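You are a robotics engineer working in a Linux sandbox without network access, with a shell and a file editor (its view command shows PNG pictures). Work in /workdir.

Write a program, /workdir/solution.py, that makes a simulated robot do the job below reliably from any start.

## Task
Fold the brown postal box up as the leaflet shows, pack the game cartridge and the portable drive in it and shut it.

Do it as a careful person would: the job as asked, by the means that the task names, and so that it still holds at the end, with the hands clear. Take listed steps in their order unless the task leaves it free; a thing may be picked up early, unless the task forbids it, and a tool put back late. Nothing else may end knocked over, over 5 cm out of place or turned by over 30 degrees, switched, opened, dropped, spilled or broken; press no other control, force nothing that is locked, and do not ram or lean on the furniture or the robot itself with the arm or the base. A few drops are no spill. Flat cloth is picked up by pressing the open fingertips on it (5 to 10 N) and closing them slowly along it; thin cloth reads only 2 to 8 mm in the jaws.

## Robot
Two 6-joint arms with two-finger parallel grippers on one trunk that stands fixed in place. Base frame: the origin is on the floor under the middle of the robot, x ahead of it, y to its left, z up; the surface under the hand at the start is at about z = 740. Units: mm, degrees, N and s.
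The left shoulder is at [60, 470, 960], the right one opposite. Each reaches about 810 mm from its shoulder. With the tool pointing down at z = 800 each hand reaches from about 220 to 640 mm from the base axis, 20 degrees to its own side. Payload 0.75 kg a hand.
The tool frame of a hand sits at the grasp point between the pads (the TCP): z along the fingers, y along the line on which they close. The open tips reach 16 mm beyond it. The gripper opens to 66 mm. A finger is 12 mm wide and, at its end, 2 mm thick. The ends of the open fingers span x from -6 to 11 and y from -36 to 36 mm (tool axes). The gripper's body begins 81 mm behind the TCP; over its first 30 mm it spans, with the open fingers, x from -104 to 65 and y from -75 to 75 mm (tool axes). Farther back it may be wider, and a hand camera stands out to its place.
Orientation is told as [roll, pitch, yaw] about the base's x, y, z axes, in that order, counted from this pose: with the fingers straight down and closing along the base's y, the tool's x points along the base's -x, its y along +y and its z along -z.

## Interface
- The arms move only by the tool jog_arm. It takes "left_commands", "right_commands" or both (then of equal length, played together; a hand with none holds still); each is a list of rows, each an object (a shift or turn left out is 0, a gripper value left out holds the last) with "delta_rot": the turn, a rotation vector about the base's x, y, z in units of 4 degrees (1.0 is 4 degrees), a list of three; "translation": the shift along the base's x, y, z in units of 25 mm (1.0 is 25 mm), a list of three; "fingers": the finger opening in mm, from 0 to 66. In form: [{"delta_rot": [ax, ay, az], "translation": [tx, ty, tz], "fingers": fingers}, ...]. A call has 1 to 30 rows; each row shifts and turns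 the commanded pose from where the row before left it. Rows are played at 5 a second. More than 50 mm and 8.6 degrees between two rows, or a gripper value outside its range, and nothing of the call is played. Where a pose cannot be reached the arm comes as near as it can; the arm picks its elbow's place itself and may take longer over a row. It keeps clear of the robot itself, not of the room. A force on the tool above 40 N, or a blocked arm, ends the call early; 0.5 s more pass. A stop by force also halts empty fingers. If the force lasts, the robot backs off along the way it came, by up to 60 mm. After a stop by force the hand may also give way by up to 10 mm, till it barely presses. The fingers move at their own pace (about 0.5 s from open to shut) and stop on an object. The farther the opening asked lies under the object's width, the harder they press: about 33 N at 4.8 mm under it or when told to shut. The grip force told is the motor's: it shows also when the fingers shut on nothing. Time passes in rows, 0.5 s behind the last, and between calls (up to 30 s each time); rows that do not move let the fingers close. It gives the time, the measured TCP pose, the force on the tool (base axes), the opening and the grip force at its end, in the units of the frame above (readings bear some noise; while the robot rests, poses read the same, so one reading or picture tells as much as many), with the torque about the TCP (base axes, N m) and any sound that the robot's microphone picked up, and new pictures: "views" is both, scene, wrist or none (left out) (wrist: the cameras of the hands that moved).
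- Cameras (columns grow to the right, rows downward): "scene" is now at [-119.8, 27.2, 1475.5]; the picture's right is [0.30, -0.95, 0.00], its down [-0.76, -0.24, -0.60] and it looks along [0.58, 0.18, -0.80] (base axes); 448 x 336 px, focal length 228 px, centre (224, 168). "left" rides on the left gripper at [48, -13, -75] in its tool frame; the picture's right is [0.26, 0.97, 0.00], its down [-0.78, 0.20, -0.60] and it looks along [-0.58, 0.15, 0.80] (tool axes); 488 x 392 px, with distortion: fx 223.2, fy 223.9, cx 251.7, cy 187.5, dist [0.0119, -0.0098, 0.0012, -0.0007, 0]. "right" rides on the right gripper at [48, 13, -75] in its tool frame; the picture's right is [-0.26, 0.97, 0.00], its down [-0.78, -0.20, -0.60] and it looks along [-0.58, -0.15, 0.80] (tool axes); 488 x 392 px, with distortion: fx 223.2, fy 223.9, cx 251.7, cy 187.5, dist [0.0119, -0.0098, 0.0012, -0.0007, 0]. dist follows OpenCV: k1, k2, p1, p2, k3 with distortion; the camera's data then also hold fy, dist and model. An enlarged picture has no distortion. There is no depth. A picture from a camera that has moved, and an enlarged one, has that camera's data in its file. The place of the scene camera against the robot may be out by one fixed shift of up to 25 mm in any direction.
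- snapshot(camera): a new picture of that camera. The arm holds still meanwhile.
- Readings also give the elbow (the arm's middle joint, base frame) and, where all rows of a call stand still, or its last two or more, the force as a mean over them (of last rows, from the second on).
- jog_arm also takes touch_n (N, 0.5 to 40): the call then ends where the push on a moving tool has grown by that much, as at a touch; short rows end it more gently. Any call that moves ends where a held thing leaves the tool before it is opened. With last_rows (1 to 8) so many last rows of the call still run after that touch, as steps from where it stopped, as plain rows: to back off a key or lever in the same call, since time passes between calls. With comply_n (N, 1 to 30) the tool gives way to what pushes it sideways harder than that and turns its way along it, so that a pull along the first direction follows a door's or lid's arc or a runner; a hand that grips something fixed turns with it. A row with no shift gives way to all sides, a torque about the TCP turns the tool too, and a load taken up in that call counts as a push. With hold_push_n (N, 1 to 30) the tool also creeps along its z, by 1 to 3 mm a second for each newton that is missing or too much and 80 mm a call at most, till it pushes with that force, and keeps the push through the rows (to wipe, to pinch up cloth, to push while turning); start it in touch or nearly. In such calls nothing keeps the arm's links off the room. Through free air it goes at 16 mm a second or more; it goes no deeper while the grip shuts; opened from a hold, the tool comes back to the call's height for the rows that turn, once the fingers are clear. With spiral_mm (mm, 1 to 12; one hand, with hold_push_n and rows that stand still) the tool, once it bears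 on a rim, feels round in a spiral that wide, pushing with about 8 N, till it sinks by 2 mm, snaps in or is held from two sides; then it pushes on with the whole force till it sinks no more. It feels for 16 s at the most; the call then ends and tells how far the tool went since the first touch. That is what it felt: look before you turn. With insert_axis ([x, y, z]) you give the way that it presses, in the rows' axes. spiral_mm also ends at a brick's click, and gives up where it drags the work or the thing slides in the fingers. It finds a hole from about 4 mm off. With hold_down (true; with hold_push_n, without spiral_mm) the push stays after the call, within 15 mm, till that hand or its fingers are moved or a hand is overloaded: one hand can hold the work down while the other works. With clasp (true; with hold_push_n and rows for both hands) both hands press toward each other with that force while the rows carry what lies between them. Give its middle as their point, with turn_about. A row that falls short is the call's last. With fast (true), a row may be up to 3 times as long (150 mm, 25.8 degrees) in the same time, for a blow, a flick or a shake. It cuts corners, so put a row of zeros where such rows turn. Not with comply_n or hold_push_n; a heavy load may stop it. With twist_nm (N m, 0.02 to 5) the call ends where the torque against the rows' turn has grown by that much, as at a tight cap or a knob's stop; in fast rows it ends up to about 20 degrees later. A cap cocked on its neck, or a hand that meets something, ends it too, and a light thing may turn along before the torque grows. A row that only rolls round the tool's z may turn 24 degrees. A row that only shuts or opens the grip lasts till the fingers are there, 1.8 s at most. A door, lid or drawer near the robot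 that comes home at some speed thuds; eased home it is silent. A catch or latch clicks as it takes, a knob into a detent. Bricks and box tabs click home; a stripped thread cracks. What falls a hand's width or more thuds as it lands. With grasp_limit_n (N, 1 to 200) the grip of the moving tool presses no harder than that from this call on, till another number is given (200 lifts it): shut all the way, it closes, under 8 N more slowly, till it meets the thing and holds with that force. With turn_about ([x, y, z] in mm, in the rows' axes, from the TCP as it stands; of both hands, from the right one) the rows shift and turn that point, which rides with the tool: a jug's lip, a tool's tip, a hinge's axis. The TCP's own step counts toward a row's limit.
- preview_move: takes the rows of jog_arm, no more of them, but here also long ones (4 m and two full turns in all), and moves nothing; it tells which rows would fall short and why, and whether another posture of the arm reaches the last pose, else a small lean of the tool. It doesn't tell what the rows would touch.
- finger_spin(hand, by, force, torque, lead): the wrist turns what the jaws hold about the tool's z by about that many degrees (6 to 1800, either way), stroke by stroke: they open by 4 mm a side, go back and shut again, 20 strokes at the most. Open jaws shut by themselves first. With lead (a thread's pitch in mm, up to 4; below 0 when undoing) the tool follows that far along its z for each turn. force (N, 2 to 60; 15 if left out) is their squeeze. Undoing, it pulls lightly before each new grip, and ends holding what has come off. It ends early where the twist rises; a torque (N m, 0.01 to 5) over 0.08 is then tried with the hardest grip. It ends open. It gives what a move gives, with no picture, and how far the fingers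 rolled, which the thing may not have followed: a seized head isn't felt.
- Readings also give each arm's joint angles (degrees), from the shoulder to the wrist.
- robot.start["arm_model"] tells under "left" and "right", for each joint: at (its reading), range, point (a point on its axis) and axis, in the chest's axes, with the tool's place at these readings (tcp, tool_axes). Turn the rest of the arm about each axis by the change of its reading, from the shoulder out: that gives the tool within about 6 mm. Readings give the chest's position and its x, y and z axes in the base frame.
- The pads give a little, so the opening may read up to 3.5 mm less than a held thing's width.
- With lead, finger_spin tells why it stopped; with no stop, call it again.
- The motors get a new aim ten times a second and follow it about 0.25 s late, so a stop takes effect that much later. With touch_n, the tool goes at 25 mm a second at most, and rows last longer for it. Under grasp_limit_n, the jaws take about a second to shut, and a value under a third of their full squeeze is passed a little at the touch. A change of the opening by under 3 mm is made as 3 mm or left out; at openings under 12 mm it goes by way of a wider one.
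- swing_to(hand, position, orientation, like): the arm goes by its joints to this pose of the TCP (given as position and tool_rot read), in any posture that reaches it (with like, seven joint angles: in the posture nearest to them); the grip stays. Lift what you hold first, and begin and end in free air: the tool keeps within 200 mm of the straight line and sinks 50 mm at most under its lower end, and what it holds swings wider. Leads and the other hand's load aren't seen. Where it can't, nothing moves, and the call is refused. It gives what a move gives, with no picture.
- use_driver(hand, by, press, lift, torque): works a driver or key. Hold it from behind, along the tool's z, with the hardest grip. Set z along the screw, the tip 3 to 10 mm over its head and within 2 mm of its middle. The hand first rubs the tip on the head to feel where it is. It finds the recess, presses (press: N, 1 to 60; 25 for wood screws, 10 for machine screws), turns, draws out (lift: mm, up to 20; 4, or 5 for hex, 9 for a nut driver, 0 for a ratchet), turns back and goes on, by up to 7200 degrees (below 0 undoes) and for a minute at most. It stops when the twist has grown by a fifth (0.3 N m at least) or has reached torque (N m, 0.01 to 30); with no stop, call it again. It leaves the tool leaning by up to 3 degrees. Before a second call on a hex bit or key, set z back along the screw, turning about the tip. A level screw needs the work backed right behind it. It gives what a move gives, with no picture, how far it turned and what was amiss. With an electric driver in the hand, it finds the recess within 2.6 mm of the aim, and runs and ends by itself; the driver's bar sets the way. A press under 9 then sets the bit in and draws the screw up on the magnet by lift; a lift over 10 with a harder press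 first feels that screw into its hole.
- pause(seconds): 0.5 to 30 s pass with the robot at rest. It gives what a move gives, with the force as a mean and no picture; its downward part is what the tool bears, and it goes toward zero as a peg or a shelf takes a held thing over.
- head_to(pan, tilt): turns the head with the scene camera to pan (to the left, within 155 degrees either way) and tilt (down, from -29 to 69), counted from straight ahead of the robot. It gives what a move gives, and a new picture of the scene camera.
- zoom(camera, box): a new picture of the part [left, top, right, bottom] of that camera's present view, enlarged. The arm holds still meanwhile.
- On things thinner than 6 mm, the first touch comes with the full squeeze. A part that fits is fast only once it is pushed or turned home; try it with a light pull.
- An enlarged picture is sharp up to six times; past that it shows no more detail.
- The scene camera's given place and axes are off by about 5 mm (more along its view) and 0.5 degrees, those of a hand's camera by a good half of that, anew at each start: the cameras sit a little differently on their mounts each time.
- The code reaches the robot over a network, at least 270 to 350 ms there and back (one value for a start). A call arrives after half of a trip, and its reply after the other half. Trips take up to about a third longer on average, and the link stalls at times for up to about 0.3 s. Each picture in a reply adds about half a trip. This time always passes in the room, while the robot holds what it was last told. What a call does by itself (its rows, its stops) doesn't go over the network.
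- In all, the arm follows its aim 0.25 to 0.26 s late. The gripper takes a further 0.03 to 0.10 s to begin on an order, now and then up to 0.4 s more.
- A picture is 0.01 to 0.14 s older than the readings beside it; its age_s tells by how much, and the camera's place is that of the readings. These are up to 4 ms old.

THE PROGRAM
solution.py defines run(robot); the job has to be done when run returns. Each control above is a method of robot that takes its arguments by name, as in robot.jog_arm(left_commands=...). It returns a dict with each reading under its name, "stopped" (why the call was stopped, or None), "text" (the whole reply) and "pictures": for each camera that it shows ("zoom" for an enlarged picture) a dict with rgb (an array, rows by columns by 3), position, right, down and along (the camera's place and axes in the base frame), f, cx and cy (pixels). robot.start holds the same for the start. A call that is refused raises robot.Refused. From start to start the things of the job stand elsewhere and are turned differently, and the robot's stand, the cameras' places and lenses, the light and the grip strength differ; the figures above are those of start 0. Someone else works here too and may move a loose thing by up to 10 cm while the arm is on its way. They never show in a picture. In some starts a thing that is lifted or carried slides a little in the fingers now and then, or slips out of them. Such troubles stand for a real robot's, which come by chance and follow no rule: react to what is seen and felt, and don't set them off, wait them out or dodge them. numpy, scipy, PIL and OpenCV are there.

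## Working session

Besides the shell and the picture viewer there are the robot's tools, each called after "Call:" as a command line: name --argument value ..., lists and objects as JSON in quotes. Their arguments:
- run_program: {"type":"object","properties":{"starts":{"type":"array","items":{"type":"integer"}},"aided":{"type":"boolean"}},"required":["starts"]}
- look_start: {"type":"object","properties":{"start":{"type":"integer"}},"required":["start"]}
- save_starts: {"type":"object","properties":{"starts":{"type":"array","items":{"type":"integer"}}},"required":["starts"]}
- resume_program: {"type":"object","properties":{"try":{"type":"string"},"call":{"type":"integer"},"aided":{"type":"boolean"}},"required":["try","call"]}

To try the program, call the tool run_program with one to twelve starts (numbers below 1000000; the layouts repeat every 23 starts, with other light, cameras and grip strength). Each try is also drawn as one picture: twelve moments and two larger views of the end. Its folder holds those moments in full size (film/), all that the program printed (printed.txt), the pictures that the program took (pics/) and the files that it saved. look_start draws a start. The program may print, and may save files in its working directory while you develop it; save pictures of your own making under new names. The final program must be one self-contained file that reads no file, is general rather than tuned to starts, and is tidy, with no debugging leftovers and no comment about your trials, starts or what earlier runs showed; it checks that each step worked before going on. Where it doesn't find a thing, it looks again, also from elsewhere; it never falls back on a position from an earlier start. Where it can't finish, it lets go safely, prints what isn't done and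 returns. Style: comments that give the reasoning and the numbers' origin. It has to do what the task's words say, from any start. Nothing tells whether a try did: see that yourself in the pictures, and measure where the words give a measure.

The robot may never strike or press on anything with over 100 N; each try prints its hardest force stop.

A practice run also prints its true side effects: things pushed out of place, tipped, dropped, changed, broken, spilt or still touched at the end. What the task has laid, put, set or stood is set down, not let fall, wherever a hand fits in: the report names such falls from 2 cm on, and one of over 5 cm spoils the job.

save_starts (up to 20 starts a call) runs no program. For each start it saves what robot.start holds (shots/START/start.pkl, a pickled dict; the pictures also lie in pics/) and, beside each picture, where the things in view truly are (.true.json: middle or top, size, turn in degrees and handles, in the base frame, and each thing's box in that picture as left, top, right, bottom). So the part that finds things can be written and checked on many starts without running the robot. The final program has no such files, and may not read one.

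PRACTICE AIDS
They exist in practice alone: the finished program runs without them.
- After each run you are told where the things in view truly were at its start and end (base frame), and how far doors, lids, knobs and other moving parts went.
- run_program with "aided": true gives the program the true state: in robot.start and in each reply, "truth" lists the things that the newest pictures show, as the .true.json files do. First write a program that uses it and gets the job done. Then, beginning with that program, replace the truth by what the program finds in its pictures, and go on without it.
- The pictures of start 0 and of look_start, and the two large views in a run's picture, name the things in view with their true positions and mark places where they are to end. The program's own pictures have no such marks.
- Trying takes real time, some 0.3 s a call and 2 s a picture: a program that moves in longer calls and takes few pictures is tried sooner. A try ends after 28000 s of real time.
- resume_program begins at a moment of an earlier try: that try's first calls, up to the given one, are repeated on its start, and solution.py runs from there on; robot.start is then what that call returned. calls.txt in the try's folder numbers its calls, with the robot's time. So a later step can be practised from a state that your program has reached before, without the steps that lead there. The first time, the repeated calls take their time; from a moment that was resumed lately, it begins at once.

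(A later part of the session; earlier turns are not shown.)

```bash
cd /workdir; cat dev/ctl.py dev/devtools.py dev/dbg.py
```

```text
import re
FRICTION=np.array([0.25,0.55,0.42,0.1,0.1,0.15])
LOWER=np.array([-175,-104,2,-175,-105,-175.]); UPPER_END=np.array([175,70,178,175,126,175.]); UP=np.array([0,0,1.])
STIFFNESS=np.array([0.9,4.6,4.2,0.18,0.65,0.18])
TIP=np.array([3.2,0,16.])
BODY=np.array([(x,y,z) for x in (-104,65) for y in (-75,75) for z in (-81,-111)],float)
class Halted(Exception): pass
def tool_axes(point,close):
    z=unit(point); y=unit(np.asarray(close,float)-z*(z@close)); return np.c_[np.cross(y,z),y,z]
def tcp_for(tip,R,side=0,opening=0):
    return np.asarray(tip,float)-R@(TIP+[0,side*opening/2,0])
def blend(a,b,t):
    return a[0]+t*(b[0]-a[0]),rotv(t*turn_between(a[1],b[1]))@a[1]
class Hand:
    pressing=False
    def __init__(s,name,reply):
        s.name=name; s.offset=np.zeros(6); s.shift=np.zeros(3); s.local=np.zeros(6); s.mount=nominal_mount(name)
        s.read(reply); s.cmd=s.told; s.bias=np.array([0,-0.8,-0.3,0,0,0]); s.sense=np.zeros(6); s.goal=s.q.copy(); s.grip=66.
    def read(s,reply):
        s.told=np.array(reply[s.name+'_position'],float),from_rpy(reply[s.name+'_tool_rot'])
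        s.q=joints_of(reply,s.name); q=inverse(s.name,*s.told,s.q)
        if abs(q-s.q).max()<0.6: s.q=(s.q+q)/2
        s.opening=reply[s.name+'_gripper_width']; s.force=np.array(reply[s.name+'_ft_force']); s.squeeze=reply[s.name+'_gripper_force']
    def pose_at(s,q):
        p,R,_,_=forward(s.name,q+s.offset); return p+s.shift+s.local[:3],rotv(s.local[3:])@R
    @property
    def pose(s): return s.pose_at(s.q)
    def tip(s,side=0):
        p,R=s.pose; return p+R@(TIP+[0,side*s.opening/2,0])
    def joints_for(s,p,R,near=None):
        near=s.q if near is None else near
        return inverse(s.name,p-s.shift-s.local[:3],rotv(-s.local[3:])@R,near+s.offset)-s.offset
    def path(s,poses):
        qs=[]; q=np.array([0,20,100,0,60,0.])
        for i,(p,R,*_) in enumerate(poses):
            q=s.joints_for(p,R,q)
            if q[4]<0: q=(q*[1,1,1,1,-1,1]+[0,0,0,180,0,180]+180)%360-180
            if np.linalg.norm(s.pose_at(q)[0]-p)>0.5: q=q*np.nan
            qs.append(q)
        return np.array(qs)
    def ease(s,poses):
        qs=s.path(poses)
        if np.isnan(qs).any() or (len(qs)>1 and abs(np.diff(qs[:,[3,5]],axis=0)).max()>150): return -99
        body=np.concatenate([BODY@R.T+p for p,R,*_ in poses]); x,y,z=body.T
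        room=min((z-TABLE).min(),np.maximum(x-205,z-855).min(),(615-y).min())
        return min((qs-LOWER).min(),(UPPER_END-qs).min(),qs[:,4].min()-15,qs[:,2].min()-20,room)
    def spring(s,q,force,at):
        J=arm_jacobian(s.name,q+s.offset); F=np.asarray(force,float)
        return (J[:3].T@F*180/np.pi+J[3:].T@np.cross(at-s.pose_at(q)[0],F))/1000/STIFFNESS
    def false_force(s,a,b):
        qa,qb=s.path([a,b]); J=arm_jacobian(s.name,qa)*np.r_[[180/np.pi/1000]*3,1,1,1][:,None]
        return -np.linalg.solve(J.T,FRICTION*STIFFNESS*np.sign(qb-qa))[:3]
    def rows(s,qs,grips,springs):
        rows=[]; prev=s.q
        for q,g,spring in zip(qs,grips,springs):
            if rows or spring is not None and s.pressing: step=(q-(prev if rows else s.goal))/0.1
            else: step=np.sign(q-prev)*np.maximum(abs(q-prev)-0.06,0)/0.08
            s.sense=np.clip(s.sense+step,-1,1); prev=q; s.pressing=spring is not None and abs(spring).max()>0.3
            p,R,_,_=forward(s.name,q+s.bias+FRICTION*s.sense*(0.7 if s.pressing else 1)+(0 if spring is None else spring))
            d,w=p-s.cmd[0],turn_between(s.cmd[1],R); k=min(1,49/(np.linalg.norm(d)+1e-9),8.5/(np.linalg.norm(w)+1e-9)); d,w=d*k,w*k
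            s.cmd=(s.cmd[0]+d,rotv(w)@s.cmd[1]); row={'translation':(d/25).tolist(),'delta_rot':(w/4).tolist()}
            if g is not None: row['fingers']=s.grip=float(np.clip(g,0,66))
            rows.append(row)
        s.goal=prev
        return rows
    def learn(s,gain=0.5):
        s.bias=np.clip(s.bias+gain*np.clip(s.goal-s.q,-1,1),-2.5,2.5)
class Rig:
    def __init__(s,robot):
        s.robot=robot; s.heard=[]; s.calls=0; s.hands={n:Hand(n,robot.start) for n in('left','right')}; s.left,s.right=s.hands['left'],s.hands['right']; s.last=robot.start
    def call(s,name,**k):
        r=getattr(s.robot,name)(**k); s.calls+=1
        if r.get('heard'): s.heard.append(str(r['heard']))
        if 'left_position' in r:
            for h in s.hands.values(): h.read(r)
            s.last=r
        return r
    def clicks(s): return ' '.join(s.heard).count('click')
    def play(s,hand,qs,grips=None,learn=True,springs=None,carrying=False,**k):
        springs=springs or [None]*len(qs)
        grips=[None]*len(qs) if grips is None else list(grips); i=0
        while i<len(qs):
            part=slice(i,i+30); final=i+30>=len(qs)
            r=s.call('jog_arm',**{hand.name+'_commands':hand.rows(qs[part],grips[part],springs[part])},**{a:b for a,b in k.items() if final or a!='views'})
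            trouble=r['stopped'] or next((f'{a}: {b}' for a,b in r.items() if 'out of reach' in a),None)
            if trouble:
                hand.cmd=hand.told; hand.sense[:]=0; hand.pressing=False; row=re.search(r'row (\d+)',trouble)
                if carrying or 'left the tool' not in trouble or not row: raise Halted(trouble)
                log('   slipped on',row[1]); i+=max(int(row[1])-1,1)
            else:
                i+=30
                if learn: hand.learn()
        return r
    def follow(s,hand,poses,grips=None,**k):
        qs=[]; springs=[]; q=hand.q
        for p,R,*push in poses:
            q=hand.joints_for(p,R,q); qs.append(q); springs.append(hand.spring(q,*push) if push else None)
        return s.play(hand,qs,grips,springs=springs,**k)
    def line(s,hand,p,R=None,grip=None,step=25,turn=6,**k):
        a=hand.pose; b=(np.asarray(p,float),a[1] if R is None else R)
        n=int(max(np.linalg.norm(b[0]-a[0])/step,np.linalg.norm(turn_between(a[1],b[1]))/turn))+1
        return s.follow(hand,[blend(a,b,(i+1)/n) for i in range(n)],[grip]*n,**k)
    def swing(s,hand,p,R,grip=None,**k):
        q=hand.path([(np.asarray(p,float),R)])[0]
        if np.isnan(q).any(): raise Halted('pose out of reach')
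        for n in range(1,120):
            qs=np.linspace(hand.q,q,n+1); P=[forward(hand.name,x)[:2] for x in qs]
            if all(np.linalg.norm(b[0]-a[0])<36 and np.linalg.norm(turn_between(a[1],b[1]))<7.2 for a,b in zip(P,P[1:])): break
        return s.play(hand,qs[1:],[grip]*n,**k)
    def sync(s,hand):
        p,R=hand.cmd; q=hand.q.copy()
        if hand.name=='left': q[[0,3,5]]*=-1
        s.call('swing_to',hand=hand.name,position=p.tolist(),orientation=Rot.from_matrix(R@DOWN.T).as_euler('xyz',degrees=True).tolist(),like=np.insert(q,2,0).tolist())
    def settle(s,hand,p,R,tol=1.0,tries=3):
        for _ in range(tries):
            if np.linalg.norm(hand.pose[0]-p)<tol: break
            s.follow(hand,[(p,R)])
    def wrist_view(s,hand,reply=None):
        reply=reply or s.call('snapshot',camera=hand.name)
        v=View(reply['pictures'][hand.name]); p,R=hand.pose
        v.p,v.R,v.anchor=p+R@hand.mount[0],R@hand.mount[1],p.copy(); hide_fingers(v,p,R,hand.opening)
        return v
    def calibrate(s,hand,box,poses,free_box):
        seen=[]
        for p,R in poses:
            s.swing(hand,p,R,grip=66); r=s.call('snapshot',camera=hand.name)
            if not seen:
                *hand.mount,quality,_=calibrate_mount(hand.name,r['pictures'][hand.name],hand.opening)
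            v=s.wrist_view(hand,r); first=not seen
            _,info=fit([v],box,np.zeros(6),np.zeros(len(NAMES)),[12,12,12,4,4,4] if first else [4,4,4,2,2,2],(45,30,18,10,5,3) if first else (20,10,5,3))
            seen.append((hand.q.copy(),v.anchor,v.R@hand.mount[1].T,np.hypot(info['sd'][-6:],[.4,.4,.4,.15,.15,.15])))
            x=np.r_[hand.offset,hand.shift]; prior=np.array([1,1,1,2.5,2.5,2.5,15,15,15.])
            for _ in range(3):
                H=np.diag(1/prior**2); g=-x/prior**2
                for q,p,R,sd in seen:
                    pf,Rf,_,_=forward(hand.name,q+x[:6]); J=np.c_[arm_jacobian(hand.name,q+x[:6]),np.eye(6)[:,:3]]/sd[:,None]
                    e=np.r_[p-pf-x[6:],turn_between(Rf,R)]/sd; H+=J.T@J; g+=J.T@e
                x=x+np.linalg.solve(H,g)
            hand.offset,hand.shift=x[:6],x[6:]
            hand.local[:]=0; log('cal',hand.name,info['n'],info['share'],x,e*sd)
    def look(s,hand,box,box_sd=(2,2,1),q_sd=None,radii=(14,8,4,3),cam_sd=(1,1,1,.4,.4,.4),tag=''):
        v=s.wrist_view(hand); qs=np.zeros(len(NAMES))
        for n,sd in (q_sd or {}).items(): qs[IDX[n]]=sd
        new,info=fit([v],box,[box_sd[0],box_sd[1],0,0,0,box_sd[2]],qs,cam_sd,radii)
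        hand.local+=info['x'][-6:]
        show(tag,v,new,info); s.info=info
        return new
import pickle,base64,zlib,time
np.set_printoptions(suppress=True,precision=1,linewidth=200)
LIMIT=1500; T0=time.time(); RIG=None; REC=[]; _LOG=open('log.txt','w')
def _fmt(a): return '%.2f'%a if isinstance(a,(float,np.floating)) else str(a)
def log(*a): print('[%d]'%(RIG.calls if RIG else 0),*[_fmt(x) for x in a],file=_LOG,flush=True)
def say(*a): log(*a); print('[%d]'%(RIG.calls if RIG else 0),*[_fmt(x) for x in a])
def angles(box): return ' '.join('%s=%.0f'%(n.replace(' ','_'),a) for n,a in zip(NAMES,box.q) if abs(a)>0.5)
def truth(r=None):
    r=r or RIG.lastpic; T=r.get('truth') or []
    if isinstance(T,dict): T=T.get('things',[])
    return ' '.join(('%s=%.1f'%(t['name'][17:].replace(' ','_'),t['now']) if 'now' in t else 'box=%s,%.0f,tilt%s'%([int(c) for c in t['centre']],t['yaw'],t.get('tilt'))) for t in T if t['name'].startswith('brown') and (abs(t.get('now',0))>0.6 or t['name']=='brown postal box'))
def show(tag,v,box,info):
    cv2.imwrite('v%03d_%s.png'%(RIG.calls,tag),draw(v,box,1)[...,::-1])
    log('see',tag,info['n'],info['share'],box.p[:2],box.yaw,angles(box),'cam',info['x'][-6:],'| T',truth())
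SEEN=set()
class Spy:
    def __init__(s,robot): s._r=robot; s.start=robot.start; s.Refused=robot.Refused
    def __getattr__(s,n):
        f=getattr(s._r,n)
        def g(**k):
            if time.time()-T0>LIMIT: raise SystemError('time guard')
            r=f(**k)
            if RIG and 'left_position' in r:
                REC.append((n,k,{a:b for a,b in r.items() if a not in('pictures','truth','text')},{h:RIG.hands[h].cmd for h in RIG.hands}))
            if r.get('pictures') and RIG: RIG.lastpic={'truth':r.get('truth')}
            for line in r.get('text','').splitlines():
                if not re.match(r'(left|right)_|chest|time:|head pan|stopped',line) and re.sub(r'[-0-9.]+','',line)[:50] not in SEEN:
                    log('TEXT',line[:250],[a for a in r if not re.match('left_|right_|chest',a)])
                    if not re.search('click|sound|hear|thud|crack|microph',line,re.I): SEEN.add(re.sub(r'[-0-9.]+','',line)[:50])
            return r
        return g
def checkpoint(name,**extra):
    d={k:v for k,v in RIG.__dict__.items() if k not in('robot','last','info')}
    enc=lambda o:('H',o.__dict__) if isinstance(o,Hand) else ('B',o.__dict__) if isinstance(o,Box) else o
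    d={k:enc(v) for k,v in d.items() if k!='hands'}
    pickle.dump((d,{k:enc(v) for k,v in extra.items()}),open('ck_%s.pkl'%name,'wb')); log('CHECKPOINT',name,RIG.calls)
def restore(rig,blob):
    d,extra=pickle.loads(zlib.decompress(base64.b64decode(blob)))
    def dec(o):
        if isinstance(o,tuple) and len(o)==2 and isinstance(o[0],str) and o[0] in 'HB' and isinstance(o[1],dict):
            x=object.__new__(Hand if o[0]=='H' else Box); x.__dict__.update(o[1]); return x
        return o
    rig.__dict__.update({k:dec(v) for k,v in d.items()}); rig.hands={'left':rig.left,'right':rig.right}
    return {k:dec(v) for k,v in extra.items()}
def rep(h,box,tag=''):
    p,R=h.pose; loc=lambda P:box.R.T@(P-[*box.p[:2],TABLE])
    log(tag,h.name,'tip-',loc(h.tip(-1)),'tip+',loc(h.tip(1)),'z',(box.R.T@R[:,2]).round(2).tolist(),'err',p-h.pose_at(h.goal)[0],'F',h.force,'g',h.opening,h.squeeze)
def spy(P,half=50,tag='',cam='right'):
    if getattr(RIG,'spyview',None) is None or RIG.spyview[0]!=cam:
        pic=RIG.call('snapshot',camera=cam)['pictures'][cam]; v=View(pic); RIG.spyview=(cam,v.p,v.R,v.f,v.c,v.size)
    _,p,R,f,c,size=RIG.spyview; d=(np.array(P,float)-p)@R; u,w=np.clip(d[:2]/d[2]*f+c,[half,half*.8],size-[half,half*.8])
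    r=RIG.call('zoom',camera=cam,box=[int(u-half),int(w-half*.8),int(u+half),int(w+half*.8)])
    im=r['pictures']['zoom']['rgb']; cv2.imwrite('z%03d_%s.png'%(RIG.calls,tag),(255*(np.array(im)/255)**0.7).astype(np.uint8)[::-1,::-1,::-1]); log('spy',tag,truth())
TN={'left side':'side-','right side':'side+','left front ear':'front ear-','right front ear':'front ear+','left back ear':'back ear-','right back ear':'back ear+','front wall':'front','wall top':'top','inner wall':'inner','back wall':'back','lid':'lid','left lid wing':'wing-','right lid wing':'wing+','lid flap':'flap'}
def true_box(box,cam='left'):
    if cam: RIG.call('snapshot',camera=cam)
    T=RIG.lastpic['truth']; T=T.get('things',[]) if isinstance(T,dict) else T; box=box.copy()
    for t in T:
        if t['name']=='brown postal box': box.p[:2]=t['centre'][:2]; box.R=rotv([0,0,t['yaw']])
        elif t['name'][17:] in TN and 'now' in t: box[TN[t['name'][17:]]]=t['now']
    return box
def see(rig,box,free,tag,sd=2,radii=(14,8,4,3)):
    hand=rig.left; r=rig.call('snapshot',camera='left'); t=true_box(box,None)
    pickle.dump(dict(pic=r['pictures']['left'],hand=dict(hand.__dict__),prior=box.__dict__,true=t.__dict__,free=free),open('s%03d_%s.pkl'%(rig.calls,tag),'wb'))
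    v=rig.wrist_view(hand,r); new,info=fit([v],t,[sd,sd,0,0,0,sd/3],np.zeros(len(NAMES)),(1,1,1,.4,.4,.4),radii)
    hand.local+=info['x'][-6:]; show(tag,v,new,info); return new
def brief(*names):
    T=RIG.lastpic['truth'] or []; T=T.get('things',[]) if isinstance(T,dict) else T; out=''
    for t in T:
        if t['name']=='brown postal box': out+='(%d,%d,%d,%d,t%d) '%(*t['centre'],t['yaw'],t['tilt'])
        elif 'now' in t and TN.get(t['name'][17:]) in names: out+='%s=%.1f '%(TN[t['name'][17:]],t['now'])
    return out
WATCH=[]
def tips(c,tag):
    L=RIG.left; p,R=L.pose; f=lambda v:'%.1f,%.1f'%tuple(v)
    log('  ',tag,'A',f(c.local(L.tip(-c.flip))),'B',f(c.local(L.tip(c.flip))),'ln %.1f'%np.degrees(np.arcsin(c.flip*R[2,1])),'F %.0f,%.0f'%(L.force@c.u,L.force[2]),'g %.1f %.1f'%(L.opening,L.squeeze),brief(c.name,*WATCH) if RIG.last.get('pictures') else '')
def truth(r=None):
    T=RIG.lastpic['truth'] or []; T=T.get('things',[]) if isinstance(T,dict) else T
    return brief(*[TN[t['name'][17:]] for t in T if 'now' in t and t['name'][17:] in TN and abs(t['now'])>2])
def show(tag,v,box,info):
    cv2.imwrite('v%03d_%s.png'%(RIG.calls,tag),draw(v,box,1)[...,::-1])
    log('see',tag,info['n'],info['share'],box.p[:2],'%.1f'%box.yaw,'| T',truth())
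def begin(robot):
    global RIG
    import signal
    def boom(*a): raise SystemError('wall clock guard')
    try: signal.signal(signal.SIGALRM,boom); signal.alarm(LIMIT)
    except Exception as e: print('no alarm',e)
    robot=Spy(robot); RIG=rig=Rig(robot); rig.lastpic={'truth':robot.start.get('truth')}
    if CK: return rig,restore(rig,CK)
    box=true_box(Box(0,0,0),None)
    rig.swing(rig.right,[350,-300,1050],DOWN); o=np.r_[box.p[:2]-[403,299],0]*0.7
    rig.calibrate(rig.left,box,[(np.array(p)+o,from_rpy(r)) for p,r in (([400,300,900],[0,0,0]),([360,330,860],[0,0,-90]),([330,300,820],[0,25,80]),([480,300,820],[20,-15,80]))],False)
    checkpoint('cal',box=box); return rig,dict(box=box)
def true_item(name,T=None):
    T=T or RIG.lastpic['truth']; T=T.get('things',[]) if isinstance(T,dict) else T
    return next(((*t['centre'][:2],t['yaw']) for t in T if t['name']==name),None)
def see_item(rig,name,item):
    r=rig.call('snapshot',camera='left'); t=true_item(name)
    pickle.dump(dict(pic=r['pictures']['left'],hand=dict(rig.left.__dict__),prior=item,true=t,name=name),open('i%03d.pkl'%rig.calls,'wb')); log('item',name,item,t)
    return item if t is None else (t[0],t[1],item[2]+(t[2]-item[2]+90)%180-90)
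def draw(v,box,sc=2,found=None):
    im=cv2.resize((255*(v.rgb/255)**0.75).astype(np.uint8),None,fx=sc,fy=sc,interpolation=cv2.INTER_CUBIC).copy()
    cs,_=cv2.findContours(cv2.resize(v.hidden,None,fx=sc,fy=sc,interpolation=cv2.INTER_NEAREST),cv2.RETR_LIST,cv2.CHAIN_APPROX_SIMPLE); cv2.drawContours(im,cs,-1,(90,90,160),1)
    e=edges(v,box)
    if len(e['i']):
        wh,val=find_edges(v,e,3); good=((abs(wh)<1.5)&(val>0)).any(1)
        for uv,g,f in zip(e['uv'],good,e['faint']):
            cv2.circle(im,tuple(np.round((uv*sc-.5)*8).astype(int)),10,((0,255,255) if f else (0,255,0)) if g else ((255,0,255) if f else (255,0,0)),-1,cv2.LINE_AA,3)
    return im
def tile(ims,cols,path):
    H=max(i.shape[0] for i in ims);W=max(i.shape[1] for i in ims); M=np.zeros((H*((len(ims)+cols-1)//cols),W*cols,3),np.uint8)
    for k,i in enumerate(ims): M[k//cols*H:k//cols*H+i.shape[0],k%cols*W:k%cols*W+i.shape[1]]=i
    cv2.imwrite(path,M[...,::-1])
```

```bash
cd /workdir; for s in 0 6 17; do echo "== $s"; sed -n '/CHECKPOINT flaps/,$p' runs/067_start$s/log.txt | cut -c1-230 | sed 's/side-=[0-9.]* //; s/side+=[0-9.]* //; s/front ear[-+]=[0-9.]* //g; s/front=[0-9.]* //'; done
```

```text
== 0
[343] CHECKPOINT flaps 343
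[343] back 25.35 1
[348] see back 116 0.11 [407.1 252.6] -5.9 | T (406,253,742,-6,t0) top=89.1 back ear-=89.1 back ear+=86.0 wing-=92.3 wing+=91.0 flap=96.5 
[351]   held 8.30
[352]   tipped 8.30 [-6.5 -2.1  6.7] (413,315,807,-6,t82) top=89.9 back=80.4 back ear+=88.9 back ear-=89.1 wing+=91.0 wing-=92.3 flap=96.4 
[356] see backed 116 0.62 [404.7 253.4] -5.7 | T (404,254,741,-6,t0) top=88.2 inner=91.0 back ear+=89.0 back ear-=89.1 back=37.7 wing+=90.9 wing-=92.3 flap=96.4 
[356] CHECKPOINT back 356
[360] item game cartridge (351.0, 13.0, 175.0) (351.0, 13.0, 175.0)
[363] gripped 53.10 22.70 3.46
[365] carried 53.10
[370] see packed 157 0.62 [404.2 254.9] -5.8 | T (404,254,741,-6,t0) top=88.2 inner=91.0 back ear-=89.1 back=37.7 back ear+=89.0 wing-=92.3 flap=96.4 
[375] item portable drive (458.0, 53.0, 136.0) (458.0, 53.0, 136.0)
[378] gripped 49.30 22.90 2.64
[380] carried 49.30
[385] see packed 141 0.71 [405.1 254.2] -5.9 | T (404,254,741,-6,t0) top=88.2 back ear+=89.0 inner=91.0 back=37.7 wing-=92.3 flap=96.4 
[385] CHECKPOINT packed 385
[385] lid 19.28 -1
[386] TEXT the left forearm leant on something, up to 7 N ['stopped', 'text', 'time', "left joints allow a turn about the tool's z of", 'the left forearm leant on something, up to 7 N', 'head pan, tilt', 'stops so far', 'truth', '
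[390] see lid 243 0.73 [403.6 253.1] -5.8 | T (404,254,741,-6,t0) flap=96.4 wing+=90.9 wing-=92.3 top=88.2 inner=91.0 
[393]   held 48.00
[394]   up 38.40 [-9.3  4.9 -1.6] (396,208,743,-6,t1) flap=112.0 lid=4.4 wing+=90.9 wing-=92.3 back=69.3 back ear+=89.0 back ear-=89.1 top=88.2 inner=91.0 
[395]   over 26.20 [-7.6 10.6  5.3] (399,203,741,-5,t0) lid=41.0 flap=138.7 wing+=90.9 wing-=92.3 top=88.2 inner=91.0 
[399] see creased 272 0.77 [406.4 252.1] -6.2 | T (406,253,741,-6,t0) flap=98.9 lid=21.2 wing-=92.3 wing+=90.9 back=48.0 back ear-=90.0 back ear+=90.0 top=88.1 inner=91.0 
[399] CHECKPOINT lifted 399
[399] RES variant 86
[399] shut 35.13 1
[403] see behind 188 0.89 [406.5 252.3] -6.0 | T (406,253,741,-6,t0) flap=98.9 lid=21.2 wing-=92.3 top=88.1 inner=91.0 
[405]    shut [ 0.6  2.6 -1.1] [-8.5  4.7 -0.6] (406,253,741,-6,t0) flap=98.9 lid=28.2 wing-=92.3 back=76.4 inner=91.0 
[406]    shut [ 1.6  3.9 -0.2] [-8.7  7.4  1.3] (405,251,741,-6,t0) flap=98.6 lid=47.1 wing-=92.3 inner=91.0 
[407]    shut [1.5 0.7 0.9] [0.  1.2 4.5] (405,250,741,-5,t0) flap=98.5 lid=60.2 inner=91.0 wing-=92.3 
[408]    shut [ 1.4  1.8 -0.2] [-5.6  5.   3.5] (406,250,741,-5,t0) flap=98.4 lid=70.2 inner=91.0 wing-=92.3 
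[409]    shut [ 1.9  2.5 -0.2] [-5.8  5.8  2.5] (406,248,741,-5,t0) flap=98.3 lid=80.0 inner=91.0 wing-=92.3 
[410]    shut [3.1 3.2 7.8] [-7.6  8.3 17.7] (407,247,741,-4,t0) flap=98.2 lid=85.0 inner=91.0 wing-=92.3 
[411]    down [405.1 209.7 798.9] [ 2.2  0.9 25.7] (407,247,741,-4,t0) flap=98.4 lid=85.0 inner=91.0 wing-=92.3 
[413] RES lid (407,246,741,-4,t0) flap=98.3 top=88.1 inner=91.0 lid=49.4 wing-=92.3 back ear-=88.9 back ear+=89.0 back=50.0 
[414] see shut 220 0.72 [408.2 246.5] -4.2 | T (407,246,741,-4,t0) flap=98.3 top=88.1 inner=91.0 lid=49.4 wing-=92.3 back ear-=88.9 back ear+=89.0 back=50.0 
[414] CHECKPOINT shut 414
[416] END (407,246,741,-4,t0) flap=98.3 top=88.1 inner=91.0 lid=49.4 wing-=92.3 back ear-=88.9 back ear+=89.0 back=50.0 
== 6
[310] CHECKPOINT flaps 310
[310] back 28.66 1
[315] see back 129 0.37 [415.8 253.5] -4.5 | T (415,255,742,-5,t0) top=89.6 back ear+=89.8 back ear-=87.0 wing+=90.8 wing-=92.8 flap=91.2 
[318]   held 8.50
[319]   tipped 8.50 [-6.5 -2.   6.2] (423,315,807,-5,t82) top=91.0 back=79.4 back ear+=89.8 back ear-=88.8 lid=2.5 wing+=90.8 wing-=92.8 flap=91.1 
[323] see backed 126 0.57 [416.  252.6] -4.4 | T (415,254,741,-5,t0) top=88.9 back ear+=89.8 back ear-=89.0 back=36.9 wing-=92.7 flap=91.1 
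[323] CHECKPOINT back 323
[328] item game cartridge (324.0, -25.0, 44.0) (324.0, -25.0, 44.0)
[331] gripped 53.10 23.20 5.41
[333] carried 53.10
[338] see packed 131 0.75 [415.6 254.7] -4.7 | T (415,254,741,-5,t0) top=88.9 inner=90.2 back ear-=89.0 back=36.9 back ear+=89.8 wing-=92.7 flap=91.1 
[343] item portable drive (462.0, 58.0, -158.0) (462.0, 58.0, -158.0)
[346] gripped 49.10 24.60 4.18
[348] carried 49.10
[353] see packed 133 0.58 [415.6 255. ] -4.9 | T (415,254,741,-5,t0) top=88.9 inner=90.2 back ear+=89.8 back=36.9 wing-=92.7 flap=91.1 
[353] CHECKPOINT packed 353
[353] lid 16.57 -1
[354] TEXT the left forearm leant on something, up to 10 N ['stopped', 'text', 'time', "left joints allow a turn about the tool's z of", 'the left forearm leant on something, up to 10 N', 'head pan, tilt', 'truth', 'pictures']
[358] see lid 260 0.88 [414.8 254.1] -4.8 | T (415,254,741,-5,t0) flap=91.1 wing+=90.8 wing-=92.7 back ear+=89.8 back ear-=89.0 top=88.9 inner=90.2 
[361]   held 48.20
[362]   up 38.50 [-8.6  3.9 -1.3] (405,207,742,-5,t1) flap=106.3 lid=4.6 wing+=90.8 wing-=92.7 back=69.4 back ear+=89.8 back ear-=89.0 top=88.9 inner=90.2 
[363]   over 38.70 [-9.9 14.9 22.8] (413,195,741,-3,t0) flap=92.6 lid=66.7 wing+=90.6 wing-=92.6 back=52.7 top=88.9 back ear+=92.6 back ear-=92.6 inner=90.2 
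[367] see creased 365 0.62 [411.7 229. ] -3.9 | T (412,230,741,-4,t0) flap=82.2 lid=30.5 wing+=90.0 wing-=92.6 back=40.8 back ear+=92.2 back ear-=92.5 top=88.9 inner=90.2 
[367] CHECKPOINT lifted 367
[367] RES variant 89
[367] shut 40.44 -1
[371] see behind 128 0.77 [411.8 229.6] -3.7 | T (412,230,741,-4,t0) flap=82.2 lid=30.5 wing-=92.6 wing+=90.0 back=40.8 back ear-=92.5 top=88.9 
[373]    shut [-0.9 -4.2  0.4] [-7.5  5.  -0.9] (412,230,741,-4,t0) flap=82.2 lid=47.3 wing-=92.6 wing+=90.0 back=61.6 
[374]    shut [ 0.3 -5.   0.7] [-7.6  7.   0.9] (412,229,741,-4,t0) flap=82.2 lid=59.3 wing-=92.3 wing+=90.0 back=81.3 
[375]    shut [ 0.4 -7.3  1.6] [-7.2  5.   2.3] (412,230,741,-4,t0) flap=82.2 lid=68.7 wing-=92.3 wing+=90.0 back=84.1 
[376]    shut [ 0.2 -6.8  2. ] [-7.4  7.3  3.1] (412,230,741,-4,t0) flap=82.2 lid=75.0 wing-=92.3 wing+=90.0 back=86.2 
[377]    shut [ 0.6 -8.9  2.4] [-6.   6.   4.5] (412,229,741,-4,t0) flap=63.3 lid=79.5 wing-=92.3 wing+=90.0 back=90.5 
[378]    shut [ 0.5 -6.6  3.7] [-1.7  2.2 10.8] (412,229,741,-4,t0) flap=10.6 lid=87.6 wing-=92.3 wing+=90.0 back=90.3 
[379]    down [410.2 184.3 793.4] [ 2.  -0.9 14.5] (412,229,741,-4,t0) flap=-1.1 lid=88.5 wing-=92.3 wing+=90.0 back=90.1 
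[381] RES lid (412,228,741,-4,t0) flap=-4.6 lid=61.3 top=88.9 wing-=92.3 wing+=90.0 back=81.4 back ear-=89.0 
[382] see shut 174 0.14 [412.3 227.7] -4.1 | T (412,228,741,-4,t0) flap=-4.1 lid=61.2 top=88.9 wing-=92.3 wing+=90.0 
[382] CHECKPOINT shut 382
[384] END (412,228,741,-4,t0) flap=3.0 lid=59.8 top=88.9 wing-=92.1 wing+=90.0 
== 17
[314] CHECKPOINT flaps 314
[314] back 27.03 1
[319] see back 121 0.60 [419.4 245.2] -3.7 | T (419,247,742,-4,t0) top=85.4 inner=93.8 back ear+=91.3 back ear-=87.8 wing+=88.4 wing-=92.8 flap=94.4 
[322]   held 8.30
[323]   tipped 8.30 [-6.9 -1.   6.8] (423,308,808,-4,t82) inner=93.9 top=86.7 back=78.8 back ear+=91.3 back ear-=88.7 lid=3.4 wing+=88.4 wing-=92.8 flap=94.3 
[327] see backed 118 0.61 [418.  246.2] -3.7 | T (418,248,741,-4,t0) top=84.6 inner=94.5 back ear+=91.2 back ear-=88.9 back=36.8 wing-=92.8 flap=94.3 
[327] CHECKPOINT back 327
[331] item game cartridge (328.0, -26.0, -15.0) (328.0, -26.0, -15.0)
[334] gripped 53.30 22.50 0.71
[336] carried 53.30
[341] see packed 125 0.91 [413.5 249.6] -3.0 | T (414,248,741,-3,t0) top=84.5 inner=94.6 back ear-=88.9 back=36.6 back ear+=91.2 wing-=92.8 flap=94.3 
[352] item portable drive (np.float64(463.7987246336114), np.float64(103.97870282691356), -21.0) (465.0, 105.0, -20.0)
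[355] gripped 49.10 22.60 4.77
[357] carried 49.10
[362] see packed 130 0.85 [414.6 249.4] -3.0 | T (414,248,741,-3,t0) top=84.5 back ear+=91.2 inner=94.6 back=36.6 wing-=92.8 flap=94.3 
[362] CHECKPOINT packed 362
[362] lid 15.08 -1
[363] TEXT the left forearm leant on something, up to 8 N ['stopped', 'text', 'time', "left joints allow a turn about the tool's z of", 'the left forearm leant on something, up to 8 N', 'head pan, tilt', 'truth', 'pictures']
[365] TEXT stops so far: 1 ['stopped', 'text', 'time', "left joints allow a turn about the tool's z of", 'the left forearm leant on something, up to 17 N', 'head pan, tilt', 'stops so far', 'stopped in row 3 (left hand)', 'truth',
[366] HALT stopped in row 3 (left hand): the arm was blocked; the commanded pose is now the measured one
```

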